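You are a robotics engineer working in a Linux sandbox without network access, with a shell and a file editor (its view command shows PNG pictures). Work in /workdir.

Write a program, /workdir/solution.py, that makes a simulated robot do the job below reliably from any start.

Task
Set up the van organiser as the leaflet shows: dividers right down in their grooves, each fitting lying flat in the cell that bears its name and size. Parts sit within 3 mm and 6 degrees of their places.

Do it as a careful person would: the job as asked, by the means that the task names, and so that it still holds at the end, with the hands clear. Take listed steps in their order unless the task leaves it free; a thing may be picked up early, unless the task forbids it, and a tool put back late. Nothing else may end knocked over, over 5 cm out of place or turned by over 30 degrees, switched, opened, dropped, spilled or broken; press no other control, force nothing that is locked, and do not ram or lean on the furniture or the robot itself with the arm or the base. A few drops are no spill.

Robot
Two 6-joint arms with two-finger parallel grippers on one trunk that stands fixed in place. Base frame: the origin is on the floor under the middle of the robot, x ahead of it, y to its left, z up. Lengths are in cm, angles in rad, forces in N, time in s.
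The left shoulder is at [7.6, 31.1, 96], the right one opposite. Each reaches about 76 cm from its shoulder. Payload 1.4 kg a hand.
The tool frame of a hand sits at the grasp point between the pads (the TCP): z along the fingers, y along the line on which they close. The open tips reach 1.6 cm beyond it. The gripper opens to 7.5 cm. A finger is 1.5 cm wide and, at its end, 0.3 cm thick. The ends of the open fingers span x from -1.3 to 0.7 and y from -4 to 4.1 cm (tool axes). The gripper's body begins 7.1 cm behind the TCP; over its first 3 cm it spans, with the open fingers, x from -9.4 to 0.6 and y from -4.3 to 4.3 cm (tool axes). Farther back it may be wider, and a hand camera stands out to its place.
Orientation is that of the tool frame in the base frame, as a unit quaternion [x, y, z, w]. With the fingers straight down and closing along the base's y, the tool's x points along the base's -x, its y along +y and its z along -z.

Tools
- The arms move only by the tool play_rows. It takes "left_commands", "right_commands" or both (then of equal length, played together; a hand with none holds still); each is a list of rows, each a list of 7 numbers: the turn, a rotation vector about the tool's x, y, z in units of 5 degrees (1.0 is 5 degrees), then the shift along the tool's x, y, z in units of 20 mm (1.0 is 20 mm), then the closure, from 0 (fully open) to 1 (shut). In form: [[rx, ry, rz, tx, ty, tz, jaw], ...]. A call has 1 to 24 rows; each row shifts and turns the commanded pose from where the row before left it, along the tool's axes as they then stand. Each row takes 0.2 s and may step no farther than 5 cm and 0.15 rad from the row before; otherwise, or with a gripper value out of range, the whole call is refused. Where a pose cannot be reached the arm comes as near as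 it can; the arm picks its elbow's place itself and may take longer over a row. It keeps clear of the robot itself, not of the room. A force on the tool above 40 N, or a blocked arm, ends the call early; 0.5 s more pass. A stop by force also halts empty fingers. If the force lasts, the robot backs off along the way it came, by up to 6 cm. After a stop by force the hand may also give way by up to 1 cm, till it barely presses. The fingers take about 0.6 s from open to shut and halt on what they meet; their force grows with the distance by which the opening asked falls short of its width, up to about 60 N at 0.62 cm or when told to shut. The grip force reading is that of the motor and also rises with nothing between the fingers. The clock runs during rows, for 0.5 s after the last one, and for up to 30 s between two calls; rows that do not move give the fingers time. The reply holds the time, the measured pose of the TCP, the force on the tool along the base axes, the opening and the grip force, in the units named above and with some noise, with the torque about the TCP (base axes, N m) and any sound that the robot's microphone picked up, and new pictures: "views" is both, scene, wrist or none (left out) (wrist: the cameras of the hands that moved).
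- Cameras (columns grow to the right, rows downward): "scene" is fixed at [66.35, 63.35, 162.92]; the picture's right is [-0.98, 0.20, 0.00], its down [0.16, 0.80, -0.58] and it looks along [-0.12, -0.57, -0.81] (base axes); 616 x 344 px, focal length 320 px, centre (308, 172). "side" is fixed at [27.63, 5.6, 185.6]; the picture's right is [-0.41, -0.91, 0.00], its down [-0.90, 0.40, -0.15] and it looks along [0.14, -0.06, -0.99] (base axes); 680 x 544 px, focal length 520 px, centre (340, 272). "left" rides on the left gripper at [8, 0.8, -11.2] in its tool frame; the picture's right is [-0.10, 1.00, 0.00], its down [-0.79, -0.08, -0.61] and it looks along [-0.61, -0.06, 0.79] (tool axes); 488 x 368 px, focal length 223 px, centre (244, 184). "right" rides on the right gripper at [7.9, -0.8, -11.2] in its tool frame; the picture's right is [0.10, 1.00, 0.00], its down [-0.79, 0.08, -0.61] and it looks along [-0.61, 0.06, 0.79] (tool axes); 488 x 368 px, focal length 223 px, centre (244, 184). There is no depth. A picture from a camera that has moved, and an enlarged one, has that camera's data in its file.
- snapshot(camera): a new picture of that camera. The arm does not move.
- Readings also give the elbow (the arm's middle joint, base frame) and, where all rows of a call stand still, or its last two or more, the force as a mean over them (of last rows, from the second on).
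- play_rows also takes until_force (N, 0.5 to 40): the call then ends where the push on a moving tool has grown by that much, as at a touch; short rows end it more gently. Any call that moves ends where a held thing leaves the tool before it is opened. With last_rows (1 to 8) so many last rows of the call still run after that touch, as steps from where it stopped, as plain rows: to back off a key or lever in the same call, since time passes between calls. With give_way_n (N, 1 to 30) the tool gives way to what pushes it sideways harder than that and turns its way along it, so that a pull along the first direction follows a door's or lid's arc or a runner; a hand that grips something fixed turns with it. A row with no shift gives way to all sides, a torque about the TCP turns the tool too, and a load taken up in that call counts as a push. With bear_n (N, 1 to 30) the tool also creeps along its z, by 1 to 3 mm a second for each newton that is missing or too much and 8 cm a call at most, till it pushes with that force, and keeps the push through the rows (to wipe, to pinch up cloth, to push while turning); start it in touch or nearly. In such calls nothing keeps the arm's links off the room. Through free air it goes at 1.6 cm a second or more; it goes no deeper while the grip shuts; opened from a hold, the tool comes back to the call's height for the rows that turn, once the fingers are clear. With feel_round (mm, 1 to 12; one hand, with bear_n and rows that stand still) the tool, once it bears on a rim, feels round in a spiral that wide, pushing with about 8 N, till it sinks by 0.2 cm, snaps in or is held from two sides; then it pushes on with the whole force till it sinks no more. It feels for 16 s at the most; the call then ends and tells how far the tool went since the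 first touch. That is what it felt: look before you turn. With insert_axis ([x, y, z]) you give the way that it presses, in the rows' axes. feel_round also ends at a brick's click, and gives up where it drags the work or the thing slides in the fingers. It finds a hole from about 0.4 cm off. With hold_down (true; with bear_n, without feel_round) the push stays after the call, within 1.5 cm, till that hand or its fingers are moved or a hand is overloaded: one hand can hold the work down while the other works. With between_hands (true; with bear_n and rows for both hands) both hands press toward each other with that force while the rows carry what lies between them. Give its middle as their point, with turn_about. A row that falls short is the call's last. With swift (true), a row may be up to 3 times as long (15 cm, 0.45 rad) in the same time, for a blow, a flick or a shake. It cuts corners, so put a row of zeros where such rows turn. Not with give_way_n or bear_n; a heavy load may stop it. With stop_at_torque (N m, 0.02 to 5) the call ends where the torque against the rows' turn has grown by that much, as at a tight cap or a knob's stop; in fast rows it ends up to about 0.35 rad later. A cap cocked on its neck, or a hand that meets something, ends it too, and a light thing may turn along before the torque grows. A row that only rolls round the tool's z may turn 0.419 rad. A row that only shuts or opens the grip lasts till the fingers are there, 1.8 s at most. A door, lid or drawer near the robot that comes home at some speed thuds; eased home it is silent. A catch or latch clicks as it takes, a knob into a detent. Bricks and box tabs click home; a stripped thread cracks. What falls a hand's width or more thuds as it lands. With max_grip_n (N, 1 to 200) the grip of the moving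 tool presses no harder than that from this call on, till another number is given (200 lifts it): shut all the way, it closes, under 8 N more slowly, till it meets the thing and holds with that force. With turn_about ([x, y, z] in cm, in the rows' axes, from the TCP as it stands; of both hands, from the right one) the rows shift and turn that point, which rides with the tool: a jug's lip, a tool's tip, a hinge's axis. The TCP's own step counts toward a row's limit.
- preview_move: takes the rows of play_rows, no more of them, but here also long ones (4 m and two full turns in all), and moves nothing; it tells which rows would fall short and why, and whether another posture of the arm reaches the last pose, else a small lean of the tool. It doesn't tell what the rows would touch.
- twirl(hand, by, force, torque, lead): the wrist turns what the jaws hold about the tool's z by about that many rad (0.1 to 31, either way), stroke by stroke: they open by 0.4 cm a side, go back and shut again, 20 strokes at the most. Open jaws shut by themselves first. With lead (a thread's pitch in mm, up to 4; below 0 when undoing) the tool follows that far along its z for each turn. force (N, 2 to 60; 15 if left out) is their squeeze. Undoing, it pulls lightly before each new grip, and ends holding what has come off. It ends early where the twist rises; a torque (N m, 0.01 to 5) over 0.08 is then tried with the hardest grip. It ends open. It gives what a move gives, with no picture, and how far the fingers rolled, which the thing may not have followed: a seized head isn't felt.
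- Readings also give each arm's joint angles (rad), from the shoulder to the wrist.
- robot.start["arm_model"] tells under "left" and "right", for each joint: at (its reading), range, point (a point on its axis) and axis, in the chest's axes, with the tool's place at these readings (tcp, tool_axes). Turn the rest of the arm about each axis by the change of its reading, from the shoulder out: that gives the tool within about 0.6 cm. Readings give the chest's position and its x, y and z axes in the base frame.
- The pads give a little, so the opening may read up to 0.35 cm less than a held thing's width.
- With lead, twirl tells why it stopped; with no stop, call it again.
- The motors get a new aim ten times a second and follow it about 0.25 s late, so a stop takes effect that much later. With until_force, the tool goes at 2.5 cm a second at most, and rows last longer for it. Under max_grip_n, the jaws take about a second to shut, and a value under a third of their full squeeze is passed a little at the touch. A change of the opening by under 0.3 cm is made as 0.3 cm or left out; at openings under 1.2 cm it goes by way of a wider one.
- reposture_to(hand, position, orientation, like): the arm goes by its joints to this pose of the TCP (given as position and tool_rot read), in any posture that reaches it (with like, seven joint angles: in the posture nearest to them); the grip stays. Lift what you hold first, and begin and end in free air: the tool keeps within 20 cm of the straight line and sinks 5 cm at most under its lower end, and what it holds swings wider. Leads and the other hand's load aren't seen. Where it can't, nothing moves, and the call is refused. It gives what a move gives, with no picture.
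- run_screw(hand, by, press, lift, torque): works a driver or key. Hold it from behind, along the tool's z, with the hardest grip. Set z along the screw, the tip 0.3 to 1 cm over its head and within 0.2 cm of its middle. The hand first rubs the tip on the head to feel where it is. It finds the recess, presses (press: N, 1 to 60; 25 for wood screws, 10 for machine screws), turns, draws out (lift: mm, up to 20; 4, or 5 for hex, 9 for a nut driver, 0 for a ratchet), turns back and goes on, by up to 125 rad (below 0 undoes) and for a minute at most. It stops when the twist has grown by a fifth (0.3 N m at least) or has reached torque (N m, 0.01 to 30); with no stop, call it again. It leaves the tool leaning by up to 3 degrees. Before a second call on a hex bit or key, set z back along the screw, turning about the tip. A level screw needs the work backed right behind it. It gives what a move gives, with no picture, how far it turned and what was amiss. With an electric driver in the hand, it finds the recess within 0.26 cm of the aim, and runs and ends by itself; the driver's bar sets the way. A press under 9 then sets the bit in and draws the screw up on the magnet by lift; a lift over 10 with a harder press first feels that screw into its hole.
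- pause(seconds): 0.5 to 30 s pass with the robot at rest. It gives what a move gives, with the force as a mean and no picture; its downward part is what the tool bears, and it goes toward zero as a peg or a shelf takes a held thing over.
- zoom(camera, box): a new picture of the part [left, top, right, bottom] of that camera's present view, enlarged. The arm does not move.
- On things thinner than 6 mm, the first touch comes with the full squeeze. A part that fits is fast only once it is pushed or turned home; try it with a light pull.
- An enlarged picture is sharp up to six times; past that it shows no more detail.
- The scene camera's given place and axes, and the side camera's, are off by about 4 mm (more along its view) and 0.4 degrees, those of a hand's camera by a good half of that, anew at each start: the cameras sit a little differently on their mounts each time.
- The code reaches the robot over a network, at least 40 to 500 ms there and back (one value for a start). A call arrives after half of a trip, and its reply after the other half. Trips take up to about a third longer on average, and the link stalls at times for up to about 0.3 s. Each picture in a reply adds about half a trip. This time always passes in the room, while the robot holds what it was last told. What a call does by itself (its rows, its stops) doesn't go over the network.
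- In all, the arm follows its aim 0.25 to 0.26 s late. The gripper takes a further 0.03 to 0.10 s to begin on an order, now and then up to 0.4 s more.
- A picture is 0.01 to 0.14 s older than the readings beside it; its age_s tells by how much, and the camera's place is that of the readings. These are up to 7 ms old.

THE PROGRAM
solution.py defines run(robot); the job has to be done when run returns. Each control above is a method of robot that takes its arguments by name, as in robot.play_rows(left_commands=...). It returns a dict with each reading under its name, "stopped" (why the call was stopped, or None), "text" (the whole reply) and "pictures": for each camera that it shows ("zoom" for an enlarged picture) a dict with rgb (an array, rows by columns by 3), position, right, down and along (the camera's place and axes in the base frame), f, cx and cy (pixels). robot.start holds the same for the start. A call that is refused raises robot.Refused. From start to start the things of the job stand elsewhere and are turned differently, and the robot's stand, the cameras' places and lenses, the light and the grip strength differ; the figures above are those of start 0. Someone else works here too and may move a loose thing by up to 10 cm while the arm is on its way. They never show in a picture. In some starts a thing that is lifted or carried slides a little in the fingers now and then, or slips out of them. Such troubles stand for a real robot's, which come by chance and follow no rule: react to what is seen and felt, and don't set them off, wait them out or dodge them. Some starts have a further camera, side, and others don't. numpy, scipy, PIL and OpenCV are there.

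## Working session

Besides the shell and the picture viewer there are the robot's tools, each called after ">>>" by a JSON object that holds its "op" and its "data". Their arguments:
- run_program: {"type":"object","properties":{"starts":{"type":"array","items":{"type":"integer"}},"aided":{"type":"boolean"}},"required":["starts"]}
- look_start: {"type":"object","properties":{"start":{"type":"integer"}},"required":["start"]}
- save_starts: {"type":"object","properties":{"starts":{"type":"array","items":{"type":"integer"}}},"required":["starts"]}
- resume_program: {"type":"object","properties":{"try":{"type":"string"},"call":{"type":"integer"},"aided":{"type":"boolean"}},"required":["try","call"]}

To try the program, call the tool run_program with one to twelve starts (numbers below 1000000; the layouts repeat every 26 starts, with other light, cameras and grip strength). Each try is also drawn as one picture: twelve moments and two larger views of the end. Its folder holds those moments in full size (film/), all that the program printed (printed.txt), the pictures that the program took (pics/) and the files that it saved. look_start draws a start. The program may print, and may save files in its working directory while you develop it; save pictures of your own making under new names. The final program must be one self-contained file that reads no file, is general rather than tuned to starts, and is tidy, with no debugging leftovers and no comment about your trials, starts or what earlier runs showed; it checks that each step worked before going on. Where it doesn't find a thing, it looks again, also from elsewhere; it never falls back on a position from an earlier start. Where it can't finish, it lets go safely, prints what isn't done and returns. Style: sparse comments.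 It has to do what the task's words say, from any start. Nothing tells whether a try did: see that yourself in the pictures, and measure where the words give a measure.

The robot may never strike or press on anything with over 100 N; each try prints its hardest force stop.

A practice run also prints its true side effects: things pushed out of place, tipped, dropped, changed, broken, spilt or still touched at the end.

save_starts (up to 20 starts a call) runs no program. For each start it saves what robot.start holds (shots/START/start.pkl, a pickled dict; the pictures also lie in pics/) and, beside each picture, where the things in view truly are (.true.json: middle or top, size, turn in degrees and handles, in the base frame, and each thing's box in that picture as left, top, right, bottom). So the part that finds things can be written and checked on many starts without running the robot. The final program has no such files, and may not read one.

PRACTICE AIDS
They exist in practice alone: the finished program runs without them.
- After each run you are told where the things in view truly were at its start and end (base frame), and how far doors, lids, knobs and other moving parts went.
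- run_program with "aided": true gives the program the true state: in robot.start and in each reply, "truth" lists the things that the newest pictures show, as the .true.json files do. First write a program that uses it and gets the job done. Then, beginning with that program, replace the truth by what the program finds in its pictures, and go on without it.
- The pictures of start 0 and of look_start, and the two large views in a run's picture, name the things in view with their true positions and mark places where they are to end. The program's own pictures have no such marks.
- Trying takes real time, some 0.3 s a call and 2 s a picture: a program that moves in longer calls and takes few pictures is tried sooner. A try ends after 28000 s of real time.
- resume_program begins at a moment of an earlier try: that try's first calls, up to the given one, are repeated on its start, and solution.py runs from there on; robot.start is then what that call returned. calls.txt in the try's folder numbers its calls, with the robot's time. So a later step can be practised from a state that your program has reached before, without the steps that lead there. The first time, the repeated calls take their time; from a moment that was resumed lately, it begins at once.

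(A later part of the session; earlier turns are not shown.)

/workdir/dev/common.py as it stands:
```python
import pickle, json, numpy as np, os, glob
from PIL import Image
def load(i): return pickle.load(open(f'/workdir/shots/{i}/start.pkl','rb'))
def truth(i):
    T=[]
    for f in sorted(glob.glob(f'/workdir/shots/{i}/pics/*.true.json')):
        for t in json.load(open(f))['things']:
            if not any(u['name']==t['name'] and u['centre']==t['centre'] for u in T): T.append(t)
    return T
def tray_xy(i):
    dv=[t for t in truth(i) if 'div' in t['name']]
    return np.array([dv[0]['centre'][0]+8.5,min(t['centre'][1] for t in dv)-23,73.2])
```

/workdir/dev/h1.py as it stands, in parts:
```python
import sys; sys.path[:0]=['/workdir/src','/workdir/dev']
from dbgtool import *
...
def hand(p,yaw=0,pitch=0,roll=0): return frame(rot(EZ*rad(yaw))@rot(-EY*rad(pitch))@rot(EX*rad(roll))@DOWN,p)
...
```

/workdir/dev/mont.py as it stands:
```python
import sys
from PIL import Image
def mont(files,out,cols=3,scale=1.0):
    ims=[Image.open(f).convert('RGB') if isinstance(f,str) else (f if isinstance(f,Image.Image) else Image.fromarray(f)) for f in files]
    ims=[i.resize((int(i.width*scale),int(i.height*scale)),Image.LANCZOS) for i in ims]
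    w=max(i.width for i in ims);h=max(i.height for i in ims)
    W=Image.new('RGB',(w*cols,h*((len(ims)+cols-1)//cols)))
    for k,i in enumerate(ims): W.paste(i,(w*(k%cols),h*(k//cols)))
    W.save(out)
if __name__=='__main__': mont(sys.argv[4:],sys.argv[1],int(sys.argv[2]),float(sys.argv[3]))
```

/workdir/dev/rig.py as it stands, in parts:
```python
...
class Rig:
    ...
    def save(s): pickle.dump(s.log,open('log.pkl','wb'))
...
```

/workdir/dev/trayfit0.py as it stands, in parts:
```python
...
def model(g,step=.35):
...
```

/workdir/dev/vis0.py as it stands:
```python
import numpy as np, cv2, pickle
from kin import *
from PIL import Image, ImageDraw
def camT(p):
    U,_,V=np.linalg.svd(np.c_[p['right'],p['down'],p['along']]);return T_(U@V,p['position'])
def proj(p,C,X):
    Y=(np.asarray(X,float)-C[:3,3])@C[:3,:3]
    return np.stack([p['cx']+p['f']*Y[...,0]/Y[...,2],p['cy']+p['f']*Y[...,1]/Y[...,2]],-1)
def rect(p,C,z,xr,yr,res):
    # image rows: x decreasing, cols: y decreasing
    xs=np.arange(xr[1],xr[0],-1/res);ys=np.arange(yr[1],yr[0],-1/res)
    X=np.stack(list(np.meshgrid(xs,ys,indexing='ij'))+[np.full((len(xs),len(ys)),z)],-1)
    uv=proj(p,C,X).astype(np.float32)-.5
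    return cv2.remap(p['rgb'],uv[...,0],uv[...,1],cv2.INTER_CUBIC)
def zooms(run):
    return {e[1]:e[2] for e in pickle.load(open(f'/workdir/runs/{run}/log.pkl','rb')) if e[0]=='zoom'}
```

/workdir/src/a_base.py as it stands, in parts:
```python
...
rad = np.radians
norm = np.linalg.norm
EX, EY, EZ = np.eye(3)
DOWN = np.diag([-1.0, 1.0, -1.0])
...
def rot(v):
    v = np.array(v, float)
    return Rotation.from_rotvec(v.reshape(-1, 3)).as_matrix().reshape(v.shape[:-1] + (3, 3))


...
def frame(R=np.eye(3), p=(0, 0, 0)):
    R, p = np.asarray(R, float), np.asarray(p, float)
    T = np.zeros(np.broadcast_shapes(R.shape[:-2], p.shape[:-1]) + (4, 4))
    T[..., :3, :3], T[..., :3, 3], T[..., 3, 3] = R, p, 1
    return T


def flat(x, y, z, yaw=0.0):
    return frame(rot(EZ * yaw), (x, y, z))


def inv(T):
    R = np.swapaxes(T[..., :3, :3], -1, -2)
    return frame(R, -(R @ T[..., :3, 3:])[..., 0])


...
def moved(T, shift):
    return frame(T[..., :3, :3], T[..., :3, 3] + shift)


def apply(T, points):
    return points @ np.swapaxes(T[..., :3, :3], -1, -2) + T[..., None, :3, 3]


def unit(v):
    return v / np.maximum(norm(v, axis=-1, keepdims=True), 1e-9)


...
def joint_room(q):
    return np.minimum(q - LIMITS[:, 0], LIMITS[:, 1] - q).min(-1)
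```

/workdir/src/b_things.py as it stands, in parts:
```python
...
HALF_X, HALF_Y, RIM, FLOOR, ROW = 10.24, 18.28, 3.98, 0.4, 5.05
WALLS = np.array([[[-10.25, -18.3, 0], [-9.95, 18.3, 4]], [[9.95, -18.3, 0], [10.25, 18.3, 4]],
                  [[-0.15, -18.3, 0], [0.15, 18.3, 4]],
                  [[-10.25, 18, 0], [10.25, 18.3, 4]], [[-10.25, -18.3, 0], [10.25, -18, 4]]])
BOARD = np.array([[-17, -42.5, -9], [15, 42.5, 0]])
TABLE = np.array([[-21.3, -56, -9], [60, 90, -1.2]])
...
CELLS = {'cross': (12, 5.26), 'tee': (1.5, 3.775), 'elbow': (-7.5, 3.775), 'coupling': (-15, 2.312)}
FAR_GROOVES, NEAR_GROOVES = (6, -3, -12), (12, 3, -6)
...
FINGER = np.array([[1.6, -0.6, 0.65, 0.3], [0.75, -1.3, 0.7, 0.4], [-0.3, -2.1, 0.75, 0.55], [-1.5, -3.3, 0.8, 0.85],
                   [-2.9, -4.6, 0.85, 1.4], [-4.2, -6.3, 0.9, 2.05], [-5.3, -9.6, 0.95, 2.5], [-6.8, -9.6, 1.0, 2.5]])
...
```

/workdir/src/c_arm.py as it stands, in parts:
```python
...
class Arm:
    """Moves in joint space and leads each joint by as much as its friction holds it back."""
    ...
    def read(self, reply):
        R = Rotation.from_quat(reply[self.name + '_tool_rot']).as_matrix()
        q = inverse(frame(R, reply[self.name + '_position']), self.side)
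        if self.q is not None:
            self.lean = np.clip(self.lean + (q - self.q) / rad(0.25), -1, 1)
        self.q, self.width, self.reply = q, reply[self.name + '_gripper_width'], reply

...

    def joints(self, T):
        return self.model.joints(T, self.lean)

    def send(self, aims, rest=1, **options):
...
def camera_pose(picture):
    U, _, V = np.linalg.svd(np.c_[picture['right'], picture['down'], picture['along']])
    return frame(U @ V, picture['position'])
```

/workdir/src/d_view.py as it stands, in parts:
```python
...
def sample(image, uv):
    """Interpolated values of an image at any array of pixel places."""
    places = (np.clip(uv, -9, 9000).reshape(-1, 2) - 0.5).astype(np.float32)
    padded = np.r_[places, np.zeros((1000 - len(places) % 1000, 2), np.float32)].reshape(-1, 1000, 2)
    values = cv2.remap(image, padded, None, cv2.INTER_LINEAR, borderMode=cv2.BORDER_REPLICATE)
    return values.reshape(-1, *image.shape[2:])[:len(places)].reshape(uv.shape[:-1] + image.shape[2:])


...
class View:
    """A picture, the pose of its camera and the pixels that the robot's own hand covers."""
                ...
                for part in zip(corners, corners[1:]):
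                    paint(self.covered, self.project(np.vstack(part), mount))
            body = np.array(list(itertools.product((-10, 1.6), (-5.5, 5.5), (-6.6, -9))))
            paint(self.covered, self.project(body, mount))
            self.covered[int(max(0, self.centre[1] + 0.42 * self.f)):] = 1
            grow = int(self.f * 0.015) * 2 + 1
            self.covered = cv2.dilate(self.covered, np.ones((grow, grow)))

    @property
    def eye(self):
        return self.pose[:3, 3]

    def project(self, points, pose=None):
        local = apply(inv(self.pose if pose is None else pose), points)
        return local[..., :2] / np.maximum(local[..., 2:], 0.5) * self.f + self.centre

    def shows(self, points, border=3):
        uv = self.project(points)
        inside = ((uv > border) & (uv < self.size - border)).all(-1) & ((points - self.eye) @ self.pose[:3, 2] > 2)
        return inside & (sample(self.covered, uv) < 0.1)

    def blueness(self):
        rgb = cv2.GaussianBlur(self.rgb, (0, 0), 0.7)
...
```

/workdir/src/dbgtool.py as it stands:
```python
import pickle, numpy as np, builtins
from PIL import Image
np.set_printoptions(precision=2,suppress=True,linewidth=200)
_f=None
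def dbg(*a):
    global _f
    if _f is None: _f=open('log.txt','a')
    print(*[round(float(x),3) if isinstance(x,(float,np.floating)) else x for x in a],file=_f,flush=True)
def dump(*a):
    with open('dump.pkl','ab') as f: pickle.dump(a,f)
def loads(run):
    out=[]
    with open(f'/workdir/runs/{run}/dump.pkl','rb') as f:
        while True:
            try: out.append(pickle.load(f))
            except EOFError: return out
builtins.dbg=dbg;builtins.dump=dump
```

```bash
cd /workdir; cut -c1-150 runs/010_start6/log.txt | tail -n +7; cd runs/010_start6; python3 ../../dev/mont.py ../../view/a.png 4 1 pre0.png at0.png up0.png over0.png in0_3.png in0_0.png rel0.png out0.png rel1.png out1.png in2_0.png out2.png
```

```text
look pre0 [-0.38 -2.08 -0.53] [240 242 338 342]
look at0 [-0.5  -0.05  0.12] [133 133 171 173]
closed err [-1.1  -0.08  0.03] [ 0.07 -0.29 -0.12] lag [-0.3   0.95  0.38  1.21  1.01 -0.69] w 0.15 50.3
lifted err [-0.63  0.45 -0.91] [ 0.03 -0.21  0.04] lag [-0.38 -1.52 -1.34  1.61 -0.12  0.86] w 0.15 50.2
look up0 [-0.03  0.51 -0.11] [257 259 333 376]
   truth [-8.5 23.1  7.8] -90.0 0 [6.  9.6]
look over0 [0.48 0.06 0.11] [328 342 431 474]
look None [-0.02 -0.05  0.11] [325 341 428 472]
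   truth [-5.1 12.   6.3] -90.0 0 [4.5 8.1]
z4 err [ 0.71 -0.2   0.14] [ 0.02 -0.02  0.19] lag [ 0.25  1.28  0.9  -1.3  -1.19 -1.04] w 0.15 50.0
    F [0.6, 0.4, 3.9] None
z3.5 err [ 1.   -0.86  0.64] [-0.02 -0.13  0.15] lag [ 0.15  1.35  0.93 -1.27 -1.34 -1.22] w 0.15 50.3
    F [0.2, 0.4, 4.0] None
z3 err [ 0.35 -0.26  0.65] [-0.01  0.19  0.01] lag [-0.17  1.25  1.09 -1.64 -1.04 -0.82] w 0.15 50.0
    F [-0.2, -0.6, 4.4] None
look in0_3 [-0.09 -0.26  0.08] [303 315 428 441]
   truth [-5.1 12.   4.9] -90.0 0 [3.1 6.7]
z2 err [ 0.16  0.14 -0.52] [-0.01 -0.14 -0.22] lag [-0.27  1.39  0.51 -0.88  0.33 -0.72] w 0.15 49.8
    F [0.5, -1.1, 4.6] None
z1 err [ 0.27  0.1  -0.4 ] [ 0.03  0.08 -0.11] lag [-0.18  1.24  0.84 -1.27  0.59  0.97] w 0.15 49.7
    F [1.9, -0.8, 4.2] None
z0.4 err [ 0.43 -0.07 -0.  ] [-0.05 -0.25 -0.15] lag [-0.11  1.5   0.49 -0.85  0.91  1.09] w 0.15 50.2
    F [0.2, 0.5, 4.2] None
z0 err [ 0.43 -0.07  3.5 ] [-0.05 -0.25 -0.15] lag [-0.15  1.98  0.66 -1.51  0.95  1.07] w 0.15 50.1
    F [0.6, 0.7, 8.3] None
look in0_0 [-0.03 -0.04  0.08] [238 241 311 314]
   truth [-5.1 12.   2.2] -90.0 0 [0.4 4. ]
look rel0 [-0.13  0.29 -0.45] [232 236 297 301]
   truth [-5.1 12.   2.2] -90.0 0 [0.4 4. ]
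look out0 [-0.29 -0.15 -0.06] [369 371 508 512]
   truth [-5.1 12.   2.2] -90.0 0 [0.4 4. ]
look pre1 [ 0.69  0.17 -0.49] [182 208 283 309]
look at1 [-0.48  0.39  0.07] [ 74 105 114 145]
closed err [ 0.65  0.59 -0.27] [ 0.09 -0.17  0.08] lag [-0.37 -1.45  0.43 -1.04 -0.92  0.62] w 0.15 50.4
lifted err [ 0.14 -0.2  -1.48] [-0.11  0.05  0.04] lag [-0.   -1.81 -1.22  1.41 -1.14  0.59] w 0.15 50.0
look up1 [-0.21  0.22 -0.29] [204 230 287 347]
   truth [-8.6 26.4  7.7] -90.0 0 [5.9 9.6]
look over1 [0.36 0.76 0.01] [317 356 452 520]
look None [-0.2  -0.39 -0.23] [316 355 454 521]
   truth [-5.   3.   6.3] -90.0 0 [4.5 8.1]
z4 err [-0.35  0.22 -0.8 ] [ 0.01  0.1  -0.07] lag [-0.14  1.4   0.58 -1.11  1.01 -0.82] w 0.15 49.7
    F [-0.2, -0.8, 3.0] None
z3.5 err [ 0.53 -0.31  0.1 ] [-0.02 -0.01  0.  ] lag [-0.07  1.39  0.87 -1.33  1.18  0.43] w 0.15 50.3
    F [-1.3, -0.1, 3.5] None
z3 err [ 0.8  -0.48  1.67] [0.11 0.11 0.03] lag [-0.14  1.36  1.34 -1.93  1.15  0.31] w 0.15 48.8
    F [-0.7, 0.4, 5.1] None
look in1_3 [-0.37 -0.62  0.4 ] [303 330 457 488]
   truth [-5.   3.1  5.1] -90.0 0 [3.3 6.9]
z2 err [ 0.26 -0.69 -0.72] [-0.22 -0.4  -0.18] lag [-0.41  1.68  0.15 -0.44  1.03  1.09] w 0.15 50.4
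    F [-1.6, 0.0, 3.5] None
look rel1 [-0.27 -0.11 -0.67] [260 291 368 401]
   truth [-5.   3.1  2.2] -90.0 0 [0.4 4. ]
look out1 [ 0.15  0.35 -0.11] [377 401 554 578]
   truth [-5.   3.1  2.2] -90.0 0 [0.4 4. ]
look pre2 [ 0.26 -0.29 -0.38] [134 172 233 271]
look at2 [-0.58  1.76  0.95] [ 46  82  87 123]
closed err [-0.23  1.01 -1.22] [-0.07 -0.11 -0.05] lag [ 0.09  1.17  0.64 -0.88 -1.13  0.12] w 0.15 49.8
lifted err [ 0.71  1.14 -0.53] [ 0.03 -0.16  0.12] lag [ 0.37 -1.77 -1.27  1.47  0.94  0.85] w 0.15 50.1
look up2 [-0.07 -0.53 -0.08] [147 190 222 305]
   truth [-8.5 29.8  7.9] -90.0 0 [6.1 9.7]
look over2 [-0.01 -0.17 -0.08] [284 337 417 493]
look None [ 0.17  0.28 -0.03] [285 337 420 493]
   truth [-5.2 -3.   6.3] -90.0 0 [4.5 8.1]
z4 err [ 0.13 -0.75  1.46] [-0.35 -0.19 -0.02] lag [ 0.33  1.88 -1.53 -0.81  1.09 -0.81] w 0.15 50.0
    F [-8.0, 6.5, 2.0] None
z3.5 err [-0.08 -0.37  1.85] [-0.31 -0.21 -0.15] lag [ 0.35  2.01  0.21 -0.82  1.3  -0.74] w 0.15 49.7
    F [-0.1, 0.2, 4.3] None
z3 err [-0.18  0.02  0.97] [ 0.03  0.01 -0.06] lag [ 0.34  1.65  0.7  -1.28  1.19  1.02] w 0.15 50.0
    F [0.4, 0.2, 3.8] None
look in2_3 [-0.24 -0.17  0.02] [265 318 413 468]
   truth [-5.  -3.   4.9] -90.0 0 [3.1 6.7]
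z2 err [-0.49  0.18  1.03] [ 0.08  0.12 -0.09] lag [ 0.12  1.64  0.74 -1.42  1.22  1.05] w 0.15 50.1
    F [-0.4, 0.9, 3.5] None
z1 err [-1.01  0.63 -0.58] [-0.04 -0.01  0.02] lag [ 0.07  1.77  0.1  -0.74  1.24  0.95] w 0.15 50.3
    F [-2.6, 2.4, 3.5] None
z0.4 err [-0.24  0.2   1.99] [ 0.11  0.05 -0.01] lag [ 0.    1.75 -1.12 -1.54  1.13  0.57] w 0.15 49.7
    F [-5.9, 4.4, 2.9] None
z0 err [-0.22  0.27  3.46] [0.07 0.01 0.14] lag [-0.07  1.96  0.72 -1.69 -0.24  0.31] w 0.15 49.8
    F [0.4, 0.7, 6.8] None
look in2_0 [-0.38 -0.35  0.26] [221 267 309 358]
   truth [-5.  -3.   2.2] -90.0 0 [0.4 4. ]
look rel2 [ 0.05 -0.08 -0.05] [204 250 293 339]
   truth [-5.  -3.   2.2] -90.0 0 [0.4 4. ]
look out2 [ 0.17  0.2  -0.19] [325 376 477 529]
   truth [-5.  -3.   2.2] -90.0 0 [0.4 4. ]
```

View /workdir/view/a.png

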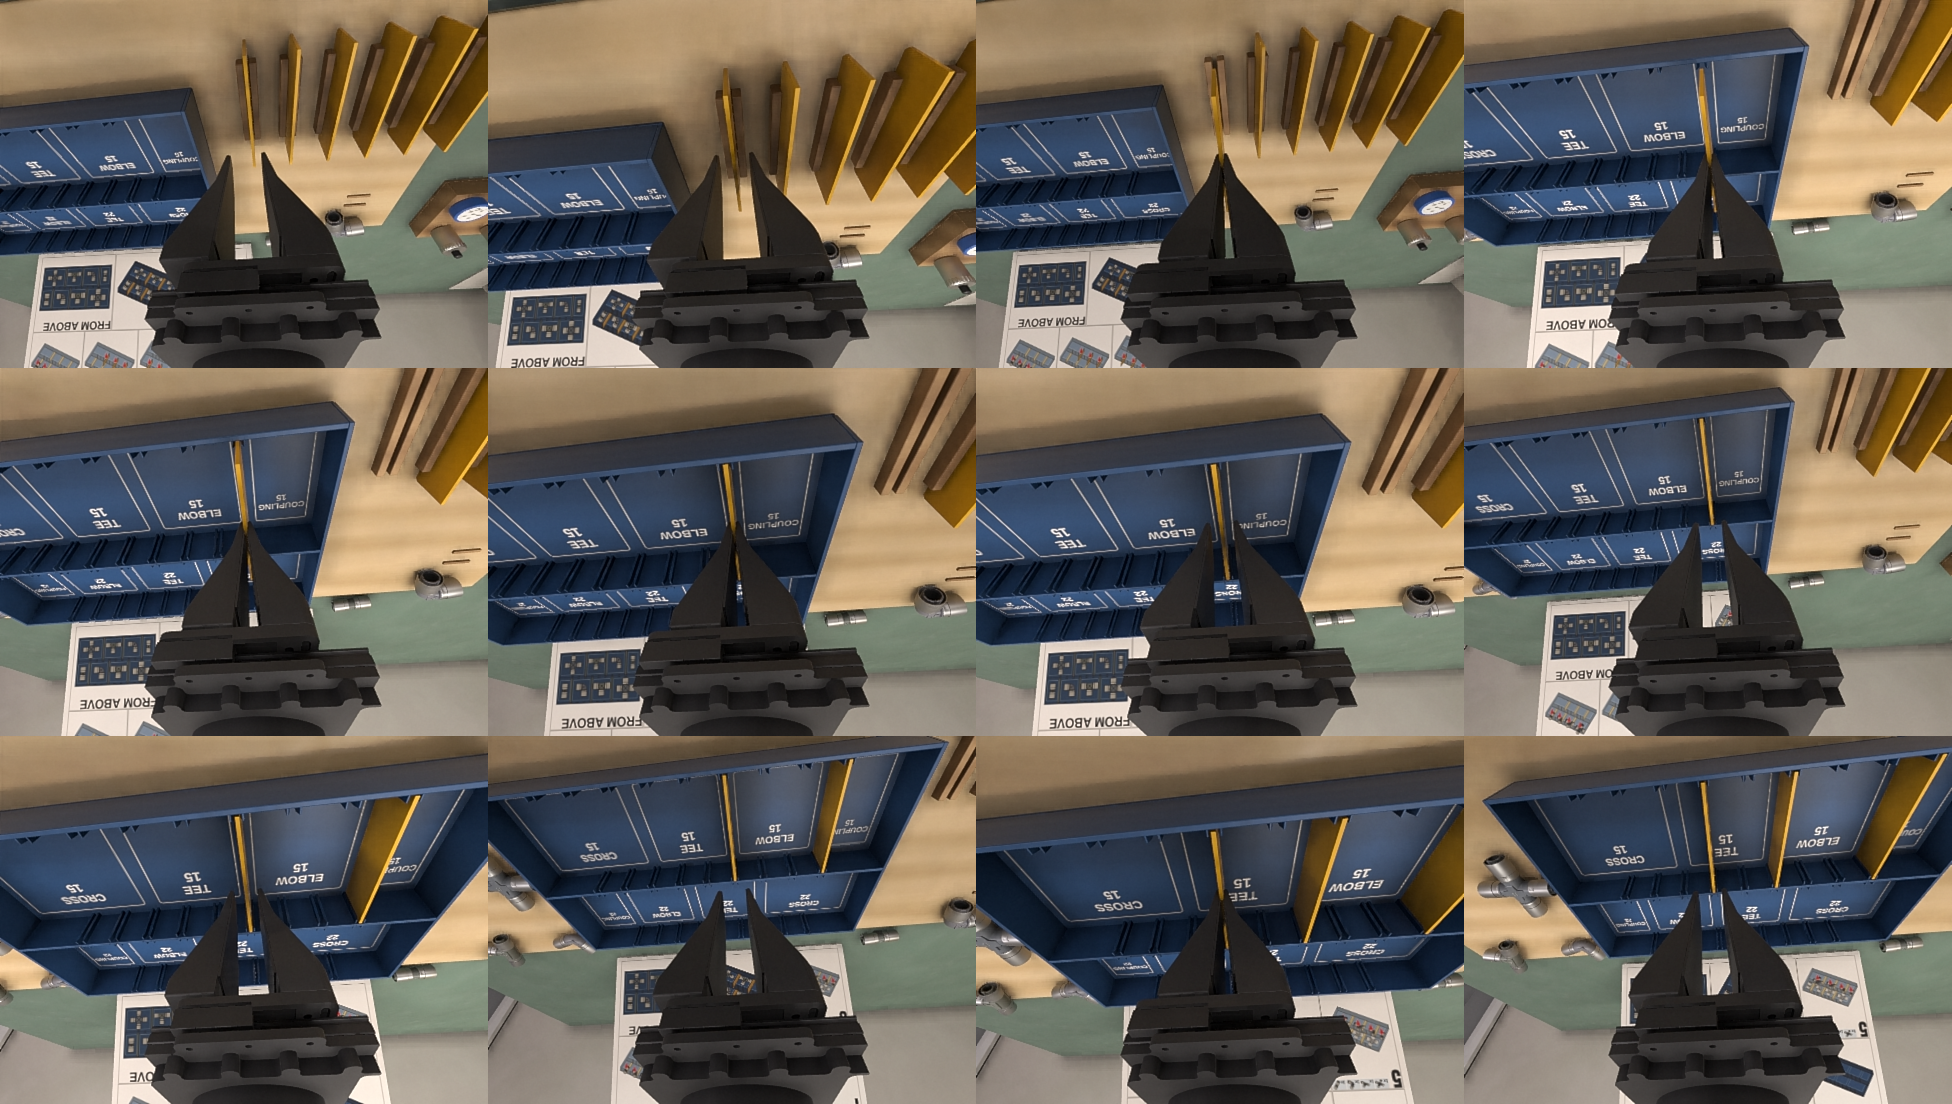

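```bash
cd /workdir; cat > dev/prof.py <<'EOF'
import sys; sys.path[:0]=['/workdir/src','/workdir/dev']
from d_view import *
from vis0 import zooms
from common import truth
from PIL import Image,ImageDraw
Z=zooms('005_start0');out=[]
for n in ['large cross','large elbow','large coupling','small cross','small elbow','small tee']:
    t=[t for t in truth(0) if t['name']==n][0];p=Z[n.replace(' ','_')];v=View(p,camera_pose(p))
    s=np.arange(-5.5,5.5,1/55);u,w=np.meshgrid(s,-s);P=apply(flat(*t['centre'],rad(t['yaw'])),np.stack([u,w,0*u],-1).reshape(-1,3)).reshape(len(s),len(s),3)
    im=Image.fromarray(sample(v.rgb,v.project(P)).astype(np.uint8));d=ImageDraw.Draw(im)
    for k in range(-5,6):
        for l in range(-5,6): x=(k+5.5)*55;y=(l+5.5)*55;d.ellipse([x-1.5,y-1.5,x+1.5,y+1.5],fill='red')
    d.text((5,5),n+str(t['yaw'])+str(t['size']),fill='blue');out.append(np.array(im))
Image.fromarray(np.vstack([np.hstack(out[:3]),np.hstack(out[3:])])).save('view/a.png')
EOF
python3 dev/prof.py
```

```text
(no output)
```

View /workdir/view/a.png

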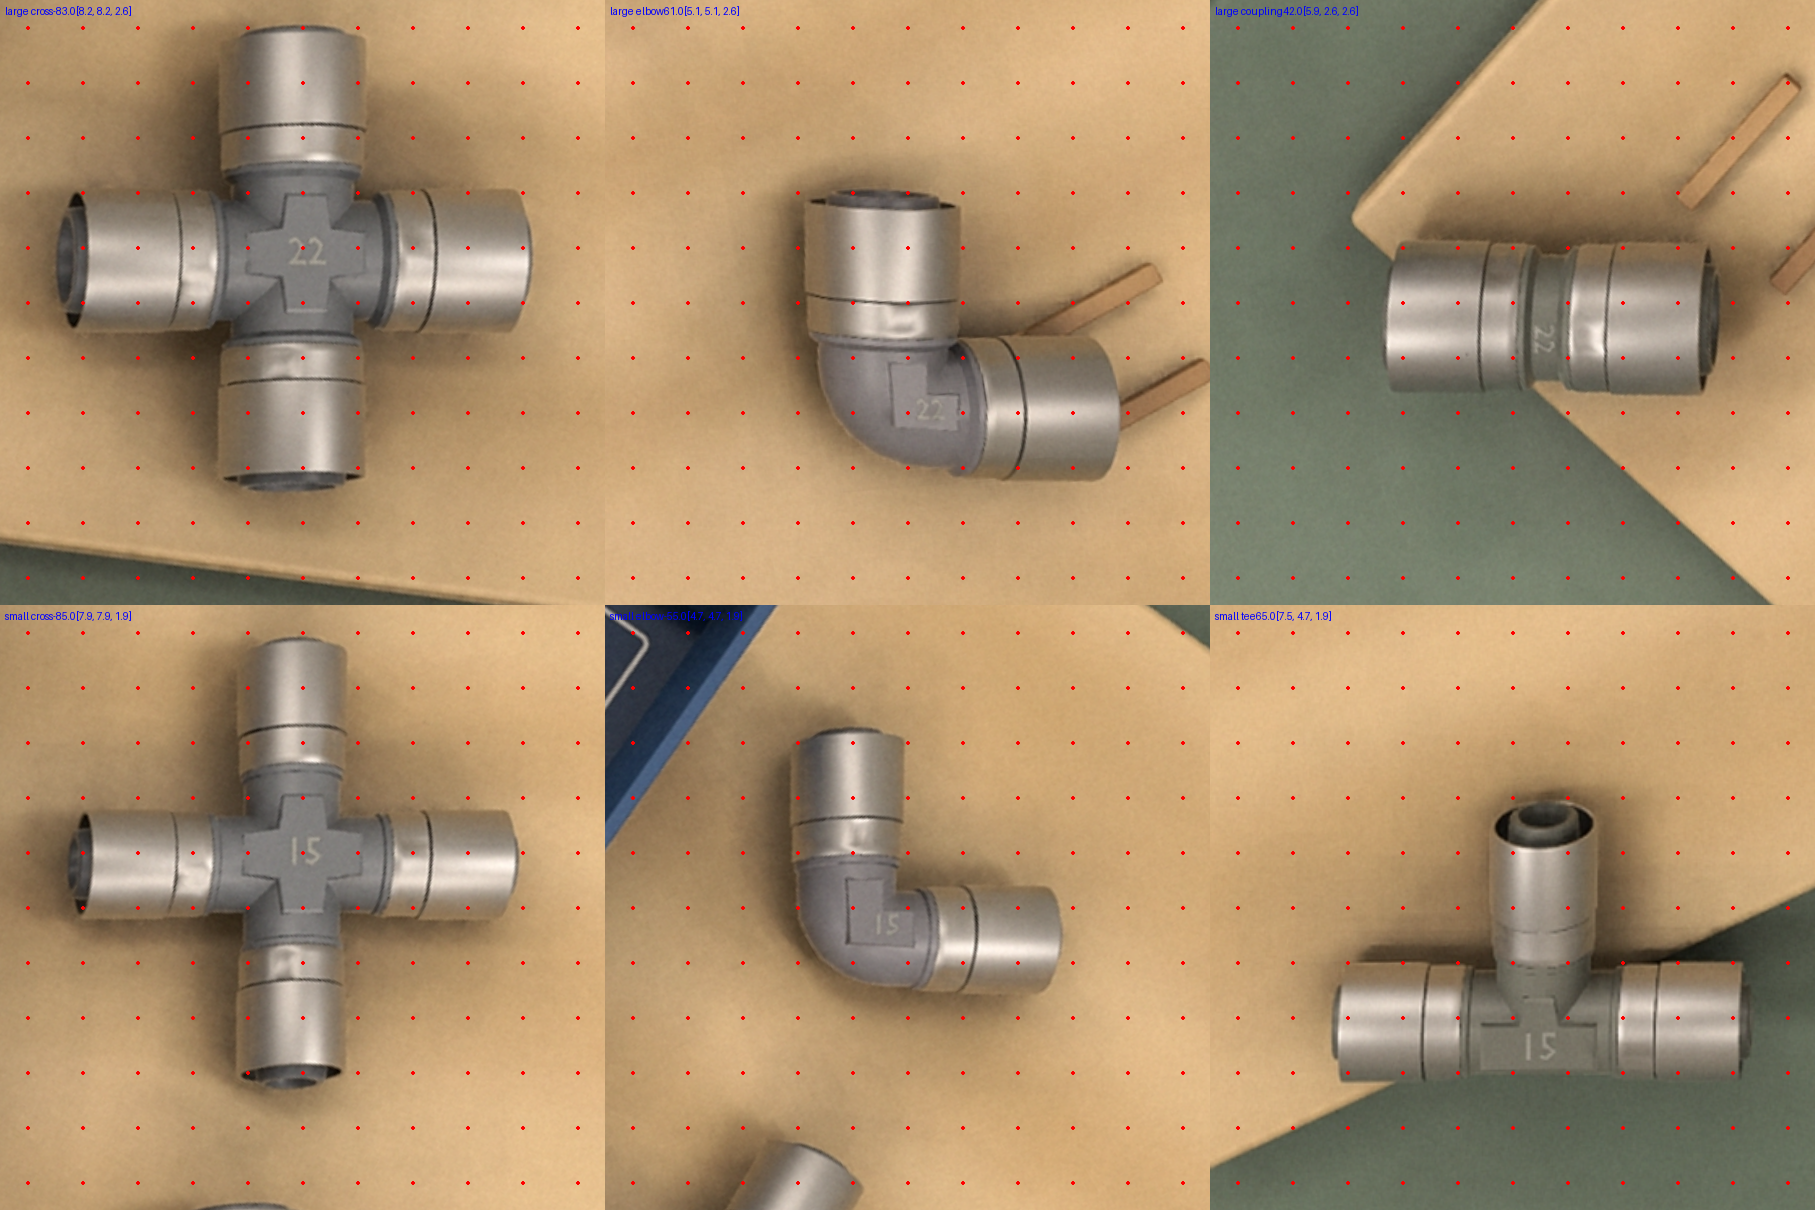

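```bash
cd /workdir/src
cat >> b_things.py <<'EOF'

def hand_balls(width):
    """Balls (x, y, z, radius) that fill the hand."""
    balls = [(8, 0, -11.6, 2.3), (5, 0, -12, 1.4), (2, 0, -12, 1.4)]
    balls += [(-4.4, 0, z, r) for z, r in ((-10.5, 3.4), (-13.5, 3.6), (-17, 4.2), (-21, 4.5))]
    balls += [(x, y, -7.7, 1.3) for x in np.linspace(-8.5, -0.3, 5) for y in np.linspace(-3.5, 3.5, 4)]
    for z in (1.45, 0.95, 0.4, -0.2, -0.8, -1.5, -2.2, -2.9, -3.7, -4.6, -5.6):
        x0, x1, thick = (np.interp(-z, -FINGER[:, 0], FINGER[:, k]) for k in (1, 2, 3))
        for x in np.linspace(x0 + thick / 3, x1 - thick / 3, int((x1 - x0) / (0.3 + 0.6 * thick)) + 1):
            balls += [(x, side * (width + thick) / 2, z, thick / 2) for side in (1, -1)]
    return np.array(balls)


class Solid:
    """A box, or a cylinder along its x."""

    def __init__(self, pose, half, cylinder=False):
        self.pose, self.half, self.cylinder = pose, np.array(half, float), cylinder
        self.bounds = pose[:3, 3] + np.outer((-1, 1), np.abs(pose[:3, :3]) @ self.half)

    @staticmethod
    def upright(box):
        box = np.array(box, float)
        return Solid(frame(p=box.mean(0)), (box[1] - box[0]) / 2)

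    def distance(self, points):
        d = np.abs((points - self.pose[:3, 3]) @ self.pose[:3, :3])
        d = np.c_[d[:, 0], np.hypot(d[:, 1], d[:, 2])] - self.half[:2] if self.cylinder else d - self.half
        return norm(np.maximum(d, 0), axis=1) + np.minimum(d.max(1), 0)

    def outline(self):
        """Points whose hull is the solid."""
        if self.cylinder:
            a = np.arange(16) * np.pi / 8
            points = np.c_[np.repeat([-1, 1], 16), np.tile(np.cos(a), 2), np.tile(np.sin(a), 2)]
        else:
            points = np.array(list(itertools.product((-1, 1), repeat=3)))
        return apply(self.pose, points * self.half)


def clearance(solids, poses, balls, enough=2.0):
    """The least distance between the solids and the balls, for each pose of the balls."""
    points = apply(poses, balls[:, :3]).reshape(-1, 3)
    radius = np.tile(balls[:, 3], len(poses))
    least = np.full(len(points), enough)
    low, high = (points - (radius + enough)[:, None]).T.copy(), (points + (radius + enough)[:, None]).T.copy()
    span = low.min(1, initial=np.inf), high.max(1, initial=-np.inf)
    for solid in solids:
        (x0, y0, _), (x1, y1, top) = solid.bounds
        if (solid.bounds[1] > span[0]).all() and (solid.bounds[0] < span[1]).all():
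            near = np.nonzero((low[2] < top) & (low[0] < x1) & (high[0] > x0) & (low[1] < y1) & (high[1] > y0))[0]
            least[near] = np.minimum(least[near], solid.distance(points[near]) - radius[near])
    return least.reshape(len(poses), len(balls)).min(1)


class Grasps:
    """Poses of the tool on a part, the way out of each, the width held and a cost."""

    def __init__(self, pose, away, width, cost):
        self.pose, self.away, self.width, self.cost = pose, away, width, cost

    def __getitem__(self, i):
        return Grasps(self.pose[i], self.away[i], self.width, self.cost[i])


def tool_turn(yaw, pitch, roll=0.0):
    return rot(np.multiply.outer(roll, EX)) @ rot(np.multiply.outer(yaw, EZ)) @ rot(np.multiply.outer(pitch, -EY)) @ DOWN


def grid(*axes):
    return np.array(list(itertools.product(*axes)), float).T


class Fitting:
    """A press fitting. Its origin is where its arms meet; they lie in its xy plane."""

    ARMS = {'cross': (0, 90, 180, 270), 'tee': (0, 90, 270), 'elbow': (0, 270), 'coupling': (0, 180)}
    REACH = {22: dict(cross=4.1, tee=3.92, elbow=3.82, coupling=2.95),
             15: dict(cross=3.97, tee=3.75, elbow=3.75, coupling=2.8)}

    def __init__(self, kind, size):
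        self.kind, self.size, self.name = kind, size, f'{kind} {size}'
        self.radius, self.waist = (1.31, 1.13) if size == 22 else (0.975, 0.85)
        self.reach = self.REACH[size][kind]
        self.sleeve = self.reach - (2.5 if size == 22 else 2.35), self.reach - 0.11
        self.ring = self.reach - (1.84 if size == 22 else 1.68)
        self.arms = rot(np.outer(rad(self.ARMS[kind]), EZ))
        tips = self.arms[:, :, 0] * self.reach
        self.middle = (np.maximum(tips.max(0), self.radius) + np.minimum(tips.min(0), -self.radius)) / 2
        self.balls = np.array([[*(s * arm[:, 0]), self.radius + 0.1] for arm in self.arms
                               for s in np.linspace(0.3, self.reach - 0.6, 4)])
        self.turns = flat(0, 0, 0) @ frame(self.arms if kind in ('cross', 'coupling') else self.arms[:1])
        row = 1 if size == 22 else -1
        self.target = moved(flat(row * ROW, row * CELLS[kind][0], FLOOR + self.radius), -self.middle)
        self.pose = None
        self.grasps = self.sleeve_grasps()

    def solids(self, pose):
        solids = []
        for arm in self.arms:
            start = 0.3 if self.kind == 'elbow' else 0
            for a, b, r in ((self.sleeve[0] - 0.12, self.sleeve[1], self.radius), (start, self.reach, self.waist)):
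                solids.append(Solid(pose @ frame(arm, arm[:, 0] * (a + b) / 2), ((b - a) / 2, r, r), True))
        if self.kind == 'elbow':
            solids.append(Solid(pose @ flat(0.25, -0.25, 0, rad(45)), (0.6, self.waist, self.waist), True))
        return solids

    def sleeve_grasps(self):
        k, flip, pitch, roll, back, depth = grid(range(len(self.arms)), (0, np.pi), rad(np.arange(-30, 43, 6)),
                                                 rad((-22, -11, 0, 11, 22)), (1.15, 1.65), (0.3, 0.6))
        arms = self.arms[k.astype(int)]
        R = arms @ tool_turn(flip, pitch, roll)
        point = arms[:, :, 0] * (self.reach - back)[:, None]
        pose = frame(R, point - R[:, :, 2] * (1.6 - depth / np.cos(pitch))[:, None])
        away = (arms @ rot(np.outer(roll, EX)))[:, :, 2]
        lever = norm(point - self.arms[:, :, 0].mean(0) * self.reach * 0.55, axis=1)
        cost = (pitch - 0.1) ** 2 + 5 * roll ** 2 + 0.15 * lever + 0.5 * (depth < 0.5)
        room = clearance(self.solids(np.eye(4)), pose, hand_balls(2 * self.radius + 0.8))
        return Grasps(pose, away, 2 * self.radius, cost + np.exp(-room / 0.15))[room > 0.2]


class Divider:
    """A plate along its x, upright when its z is."""

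    HALF = np.array([4.85, 0.1, 1.8])
    name, kind = 'divider', 'divider'
    middle = np.zeros(3)
    turns = frame(rot([[0, 0, 0], [0, 0, np.pi]]))
    balls = np.array([[x, 0, z, 0.5] for x in np.linspace(-4.5, 4.5, 9) for z in (-1.4, 0, 1.4)])

    def __init__(self, pose):
        self.pose, self.target = pose, None
        flip, pitch, x = grid((0, np.pi), rad(np.arange(-10, 51, 4)), np.arange(-3, 3.1, 1))
        R = tool_turn(flip, pitch)
        tip = np.c_[x, 0 * x, 0 * x + self.HALF[2] - 1.25]
        cost = (pitch - 0.15) ** 2 + 0.06 * x ** 2
        self.grasps = Grasps(frame(R, tip - 1.6 * R[:, :, 2]), np.tile(EZ, (len(x), 1)), 0.2, cost)

    def solids(self, pose):
        return [Solid(pose, self.HALF)]


def groove(row, y):
    return flat(row * ROW, y, FLOOR + Divider.HALF[2])

EOF
cat > f_plan.py <<'EOF'
from b_things import *  #DEV

# ---------------------------------------------------------------- planning

LIFT = 5.0


def grasp_costs(arm, grasps, pose, solids, play):
    """The cost of each grasp on a part at this pose; infinite where the hand can't be there."""
    tools = pose @ grasps.pose
    back = moved(tools, 2.0 * grasps.away @ pose[:3, :3].T)
    room = joint_room(arm.joints(tools))
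    cost = np.full(len(tools), np.inf)
    ok = np.nonzero(room > 0.055)[0]
    if len(ok):
        room[ok] = np.minimum(room[ok], joint_room(arm.joints(moved(tools[ok], EZ * (LIFT + 0.5)))))
        ok = ok[room[ok] > 0.055]
        balls = hand_balls(grasps.width + play)
        free = clearance(solids, tools[ok], balls, 1.2)
        ok, free = ok[free > 0.1], free[free > 0.1]
        free = np.minimum(free, clearance(solids, back[ok], balls, 1.2))
        cost[ok] = np.where(free > 0.1, 4 * np.exp(-free / 0.25) + 3 * np.exp(-room[ok] / 0.09), np.inf)
    return cost


def in_tray(pose):
    return abs(pose[0, 3]) < HALF_X and abs(pose[1, 3]) < HALF_Y


def play_at(pose):
    """How much wider than the part the fingers open."""
    return 0.8 if in_tray(pose) else 1.3


class Move:
    def __init__(self, cost=np.inf, arm=None, grasp=None, place=None, final=True):
        self.cost, self.arm, self.grasp, self.place, self.final = cost, arm, grasp, place, final


def cheapest(cost, count):
    best = np.argsort(cost)[:count]
    return best[np.isfinite(cost[best])]


def plan_move(arms, part, target, solids, stages, avoid=lambda arm, grasps: 0):
    """The next move of a part: to its target if one grasp will do, else to the best of the stages on the way."""
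    g = part.grasps
    first = {arm: g.cost + avoid(arm, g) + grasp_costs(arm, g, part.pose, solids, play_at(part.pose)) for arm in arms}
    last = {arm: g.cost + grasp_costs(arm, g, target, solids, play_at(target)) for arm in arms}
    best = Move()
    for arm, turn in itertools.product(arms, part.turns):
        i = cheapest(first[arm], 600)
        cost = first[arm][i] + grasp_costs(arm, g[i], target @ turn, solids, play_at(target))
        if len(i) and cost.min() < best.cost:
            best = Move(cost.min(), arm, g[i[cost.argmin()]], target @ turn)
    if best.cost < 4.5:
        return best
    picks = {arm: varied(g, first[arm]) for arm in arms}
    puts = {arm: varied(g, last[arm]) for arm in arms}
    for stage in stages():
        def options(choice, costs):
            for arm, turn in itertools.product(arms, part.turns):
                i = choice[arm]
                if len(i):
                    cost = costs[arm][i] + grasp_costs(arm, g[i], stage @ turn, solids, play_at(stage))
                    yield Move(cost.min(), arm, g[i[cost.argmin()]], stage @ turn, False)

        move = min(options(picks, first), key=lambda m: m.cost, default=Move())
        if move.cost + 2 < best.cost:
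            move.cost += 1 + min((m.cost for m in options(puts, last)), default=np.inf).clip(max=30)
            best = min(best, move, key=lambda m: m.cost)
    return best


def varied(grasps, cost, count=40):
    """Cheap grasps that differ from one another."""
    chosen, cost = [], cost.copy()
    while len(chosen) < count and np.isfinite(cost.min()):
        i = cost.argmin()
        chosen.append(i)
        unlike = norm(grasps.pose[:, :3, :3] - grasps.pose[i, :3, :3], axis=(1, 2))
        cost += 1.5 * np.exp(-unlike / 0.4)
        cost[i] = np.inf
    return np.array(chosen, int)


def free_places(part, solids, arms, rng, count=70):
    """Places where a fitting can lie for a while, those that both hands reach well first."""
    x, y = grid(np.arange(-14.5, 8, 1.0), np.arange(-38, 39, 1.0))
    outside = (np.abs(x) > HALF_X + 2) | (np.abs(y) > HALF_Y + 2)
    spots = np.c_[x, y, 0 * x][outside]
    cells = np.array([[-ROW, -y, FLOOR] for y, _ in CELLS.values()])
    spots = np.r_[spots[rng.integers(len(spots), size=1500)], np.repeat(cells, 25, 0)]
    R = rot(np.outer(rng.integers(24, size=len(spots)) * np.pi / 12, EZ))
    poses = frame(R, spots + EZ * part.radius - R @ part.middle)
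    standing = [s for s in solids if s.bounds[1, 2] > FLOOR + 0.05]
    room = clearance(standing, poses, part.balls)
    poses = poses[(room > 0.6) & (poses[:, 0, 3] > BOARD[0, 0] + 1.8)]
    far = np.max([norm(poses[:, :2, 3] - arm.shoulder[:2], axis=1) for arm in arms], 0)
    near = np.min([norm(poses[:, :2, 3] - arm.shoulder[:2], axis=1) for arm in arms], 0)
    order = np.argsort(np.where(np.arange(len(far)) % 3, far, near + 15) + rng.normal(0, 4, len(far)))
    return poses[order[:count]]

EOF
python3 - <<'EOF'
p='/workdir/src/c_arm.py';s=open(p).read()
s=s.replace("""    def joints(self, T):
        return self.model.joints(T, self.lean)
""","""    @property
    def shoulder(self):
        return apply(self.model.base0, np.array([[6, 30 * self.side, 96]]))[0]

    def joints(self, T):
        return self.model.joints(T, self.lean)
""")
open(p,'w').write(s)
EOF
cd /workdir; cat > dev/t2.py <<'EOF'
import sys,time; sys.path[:0]=['/workdir/src','/workdir/dev']
from dbgtool import *
from d_view import *
from f_plan import *
from common import load,tray_xy,truth
def from_truth(f,t,o):
    c=np.array(t['centre'])-o;yaw=rad(t['yaw'])+{'tee':np.pi/2,'elbow':np.pi/2}.get(f.kind,0);R=rot(EZ*yaw)
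    if t['tilt']>3:
        d=c[:2]-np.clip(c[:2],BOARD[0,:2]+3,BOARD[1,:2]-3);d=unit(np.r_[d,0])
        if f.kind=='coupling': d=R[:,0]*np.sign(R[:,0]@d+1e-9)
        R=rot(np.cross(EZ,d)*rad(t['tilt']))@R
    return frame(R,c-R@f.middle)
FIXED=[Solid.upright(b) for b in [*WALLS,BOARD,TABLE,[[-10,-18,0],[10,18,FLOOR]],[[-12,22,0],[-5,41,1.3]]]]
if __name__=='__main__':
  class R: pass
  F={(k,s):Fitting(k,s) for s in(22,15) for k in CELLS};print([len(f.grasps.cost) for f in F.values()],len(hand_balls(3)))
  for st in map(int,sys.argv[1:]):
    r=R();r.start=load(st);o=tray_xy(st);arms=[Arm(r,h,inv(flat(*o))) for h in('left','right')];out=[];t0=time.time()
    for (k,s),f in F.items(): f.pose=from_truth(f,[t for t in truth(st) if t['name']==('large ' if s==22 else 'small ')+k][0],o)
    D=[Divider(flat(-8.5,23+3.4*k,1.8)) for k in range(6)];parts=D+list(F.values());rng=np.random.default_rng(0)
    for d,t in zip(D,[groove(1,y) for y in FAR_GROOVES[::-1]]+[groove(-1,y) for y in NEAR_GROOVES[::-1]]): d.target=t
    for p in parts:
        sol=FIXED+[s for q in parts if q is not p for s in q.solids(q.pose)];w=p.name[:2]+p.name[-2:-1]+':'
        stages=(lambda:[groove(-1,y) for y in(9,6,0,-3,-9)]) if p in D else (lambda:free_places(p,sol,arms,rng))
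        for n in range(4):
            m=plan_move(arms,p,p.target,sol,stages)
            if m.arm is None: w+='FAIL';break
            w+=m.arm.name[0].upper()+'%.0f'%m.cost;p.pose=m.place
            if m.final: break
        p.pose=p.target;out.append(w)
    print(st,o[:2].round(),' '.join(out),round(time.time()-t0),flush=True)
EOF
export OMP_NUM_THREADS=1; (python3 dev/t2.py $(seq 0 12) > /tmp/o1 & python3 dev/t2.py $(seq 13 25) > /tmp/o2; wait); cat /tmp/o1 /tmp/o2
```

```text
[1004, 668, 376, 1040, 1292, 902, 634, 1040] 137
[1004, 668, 376, 1040, 1292, 902, 634, 1040] 137Traceback (most recent call last):
  File "/workdir/dev/t2.py", line 26, in <module>
    m=plan_move(arms,p,p.target,sol,stages)
  File "/workdir/src/f_plan.py", line 70, in plan_move
    move.cost += 1 + min((m.cost for m in options(puts, last)), default=np.inf).clip(max=30)
                     ^^^^^^^^^^^^^^^^^^^^^^^^^^^^^^^^^^^^^^^^^^^^^^^^^^^^^^^^^^^^^^^
AttributeError: 'float' object has no attribute 'clip'
Traceback (most recent call last):
  File "/workdir/dev/t2.py", line 26, in <module>
    m=plan_move(arms,p,p.target,sol,stages)
  File "/workdir/src/f_plan.py", line 70, in plan_move
    move.cost += 1 + min((m.cost for m in options(puts, last)), default=np.inf).clip(max=30)
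                     ^^^^^^^^^^^^^^^^^^^^^^^^^^^^^^^^^^^^^^^^^^^^^^^^^^^^^^^^^^^^^^^
AttributeError: 'float' object has no attribute 'clip'
```

```bash
cd /workdir; sed -i 's/move.cost += 1 + min((m.cost for m in options(puts, last)), default=np.inf).clip(max=30)/move.cost += 1 + min([30] + [m.cost for m in options(puts, last)])/' src/f_plan.py
export OMP_NUM_THREADS=1; (python3 dev/t2.py $(seq 0 12) > /tmp/o1 & python3 dev/t2.py $(seq 13 25) > /tmp/o2; wait); cat /tmp/o1 /tmp/o2
```

```text
[1004, 668, 376, 1040, 1292, 902, 634, 1040] 137
0 [56.  7.] die:L2 die:L1 die:L0 die:L0 die:L0 die:L0 cr2:L3 te2:L5 el2:L32L32L32L32 co2:R3 cr1:R2 te1:R8L3 el1:R6L2 co1:FAIL 1
1 [56. -3.] die:L1R0 die:L3 die:L1 die:L1 die:L0 die:L0 cr2:L8L2 te2:R32R32R32R32 el2:FAIL co2:R2 cr1:R2 te1:R3 el1:R4 co1:L2 2
2 [56. -3.] die:L1R0 die:L3 die:L1 die:L1 die:L0 die:L0 cr2:R7L5 te2:R32R32R32R32 el2:L7R3 co2:R2 cr1:R2 te1:R5R2 el1:FAIL co1:FAIL 2
3 [51.  2.] die:L2 die:L0 die:L0 die:L0 die:L0 die:L0 cr2:R6L2 te2:R4L2 el2:L4R2 co2:R2 cr1:R2 te1:FAIL el1:FAIL co1:L2 1
4 [56. -3.] die:L1R0 die:L3 die:L1 die:L1 die:L0 die:L0 cr2:R32L6L2 te2:R32R32R32R32 el2:L11R3 co2:R2 cr1:R2 te1:R3 el1:FAIL co1:FAIL 2
5 [56.  2.] die:L2R1 die:L1 die:L0 die:L0 die:L0 die:L0 cr2:R5L3 te2:R32R32R32R32 el2:L5R3 co2:R2 cr1:R2 te1:R6L2 el1:FAIL co1:FAIL 2
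6 [46.  7.] die:L0 die:L0 die:L0 die:L0 die:L0 die:L0 cr2:L1 te2:R4 el2:L4R1 co2:R2 cr1:R2 te1:R2 el1:R4 co1:FAIL 0
7 [56.  2.] die:L2R1 die:L1 die:L0 die:L0 die:L0 die:L0 cr2:L5L2 te2:R32R32R32R32 el2:L6R3 co2:R2 cr1:R2 te1:R6R2 el1:FAIL co1:FAIL 2
8 [ 51. -13.] die:R0 die:R0 die:L1 die:R2 die:L0 die:L0 cr2:R2 te2:R1 el2:L4R1 co2:R2 cr1:R2 te1:R3 el1:FAIL co1:FAIL 0
9 [56. -3.] die:L1R0 die:L3 die:L1 die:L1 die:L0 die:L0 cr2:R7L5 te2:R32R32R32R32 el2:L5R3 co2:R2 cr1:R2 te1:FAIL el1:R7R3 co1:L4 2
10 [46. -3.] die:R1 die:L0 die:L0 die:L0 die:L0 die:L0 cr2:R2 te2:R1 el2:L4R1 co2:R1 cr1:R2 te1:R2 el1:R2 co1:L1 0
11 [46. -3.] die:R1 die:L0 die:L0 die:L0 die:L0 die:L0 cr2:L2 te2:R1 el2:L3R1 co2:R2 cr1:R2 te1:R4R2 el1:R2 co1:L5 1
12 [ 51. -13.] die:R0 die:R0 die:L1 die:R2 die:L0 die:L0 cr2:R2 te2:R1 el2:L3R1 co2:R2 cr1:R2 te1:R3 el1:R2 co1:FAIL 0
[1004, 668, 376, 1040, 1292, 902, 634, 1040] 137
13 [56.  2.] die:L2R1 die:L1 die:L0 die:L0 die:L0 die:L0 cr2:R5L3 te2:R32R32R32R32 el2:L9R4 co2:R2 cr1:R2 te1:R3 el1:FAIL co1:L2 2
14 [51.  7.] die:L1 die:L0 die:L0 die:L0 die:L0 die:L0 cr2:L1 te2:R3L1 el2:L5R2 co2:R2 cr1:R2 te1:R3 el1:R6L2 co1:FAIL 1
15 [46.  2.] die:L1 die:L0 die:L0 die:L0 die:L0 die:L0 cr2:L2 te2:R4R2 el2:L7R1 co2:R2 cr1:R1 te1:R7R2 el1:R3 co1:L1 1
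16 [ 51. -13.] die:R0 die:R0 die:L1 die:R2 die:L0 die:L0 cr2:R2 te2:R1 el2:FAIL co2:R5R2 cr1:R2 te1:FAIL el1:R3 co1:FAIL 0
17 [51. -8.] die:R1 die:R2 die:L1 die:L1 die:L0 die:L0 cr2:R3 te2:R1 el2:L4R1 co2:R1 cr1:R2 te1:R3 el1:FAIL co1:L5L1 1
18 [46. -8.] die:R0 die:R1 die:L0 die:L0 die:L0 die:L0 cr2:R2 te2:R2 el2:L3R1 co2:R1 cr1:R2 te1:R2 el1:R5R2 co1:FAIL 1
19 [51.  2.] die:L2 die:L0 die:L0 die:L0 die:L0 die:L0 cr2:L2 te2:R4L2 el2:L4R2 co2:R2 cr1:R2 te1:R2 el1:R4L2 co1:FAIL 1
20 [46. -8.] die:R0 die:R1 die:L0 die:L0 die:L0 die:L0 cr2:R2 te2:R2 el2:L3R1 co2:R1 cr1:R2 te1:R2 el1:R2 co1:L2 0
21 [56.  2.] die:L2R1 die:L1 die:L0 die:L0 die:L0 die:L0 cr2:L2 te2:R32R32R32R32 el2:L8R5 co2:R2 cr1:R2 te1:R3 el1:FAIL co1:L5L1 1
22 [56.  7.] die:L2 die:L1 die:L0 die:L0 die:L0 die:L0 cr2:R5L2 te2:FAIL el2:L33R32R32R32 co2:R3 cr1:R2 te1:FAIL el1:R5L2 co1:L5L1 2
23 [ 56. -13.] die:R0 die:R1 die:R3 die:L1R0 die:L1 die:L0 cr2:R4 te2:R2 el2:L10R4 co2:R2 cr1:R2 te1:R5R2 el1:FAIL co1:L3 0
24 [56. -8.] die:R1 die:L1R0 die:L1 die:L1 die:L0 die:L0 cr2:L4 te2:R5 el2:L9R3 co2:R2 cr1:R2 te1:R5R2 el1:FAIL co1:FAIL 1
25 [56. -8.] die:R1 die:L1R0 die:L1 die:L1 die:L0 die:L0 cr2:R32R32R32R32 te2:R7R4 el2:FAIL co2:FAIL cr1:R2 te1:R5R2 el1:FAIL co1:FAIL 3
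```

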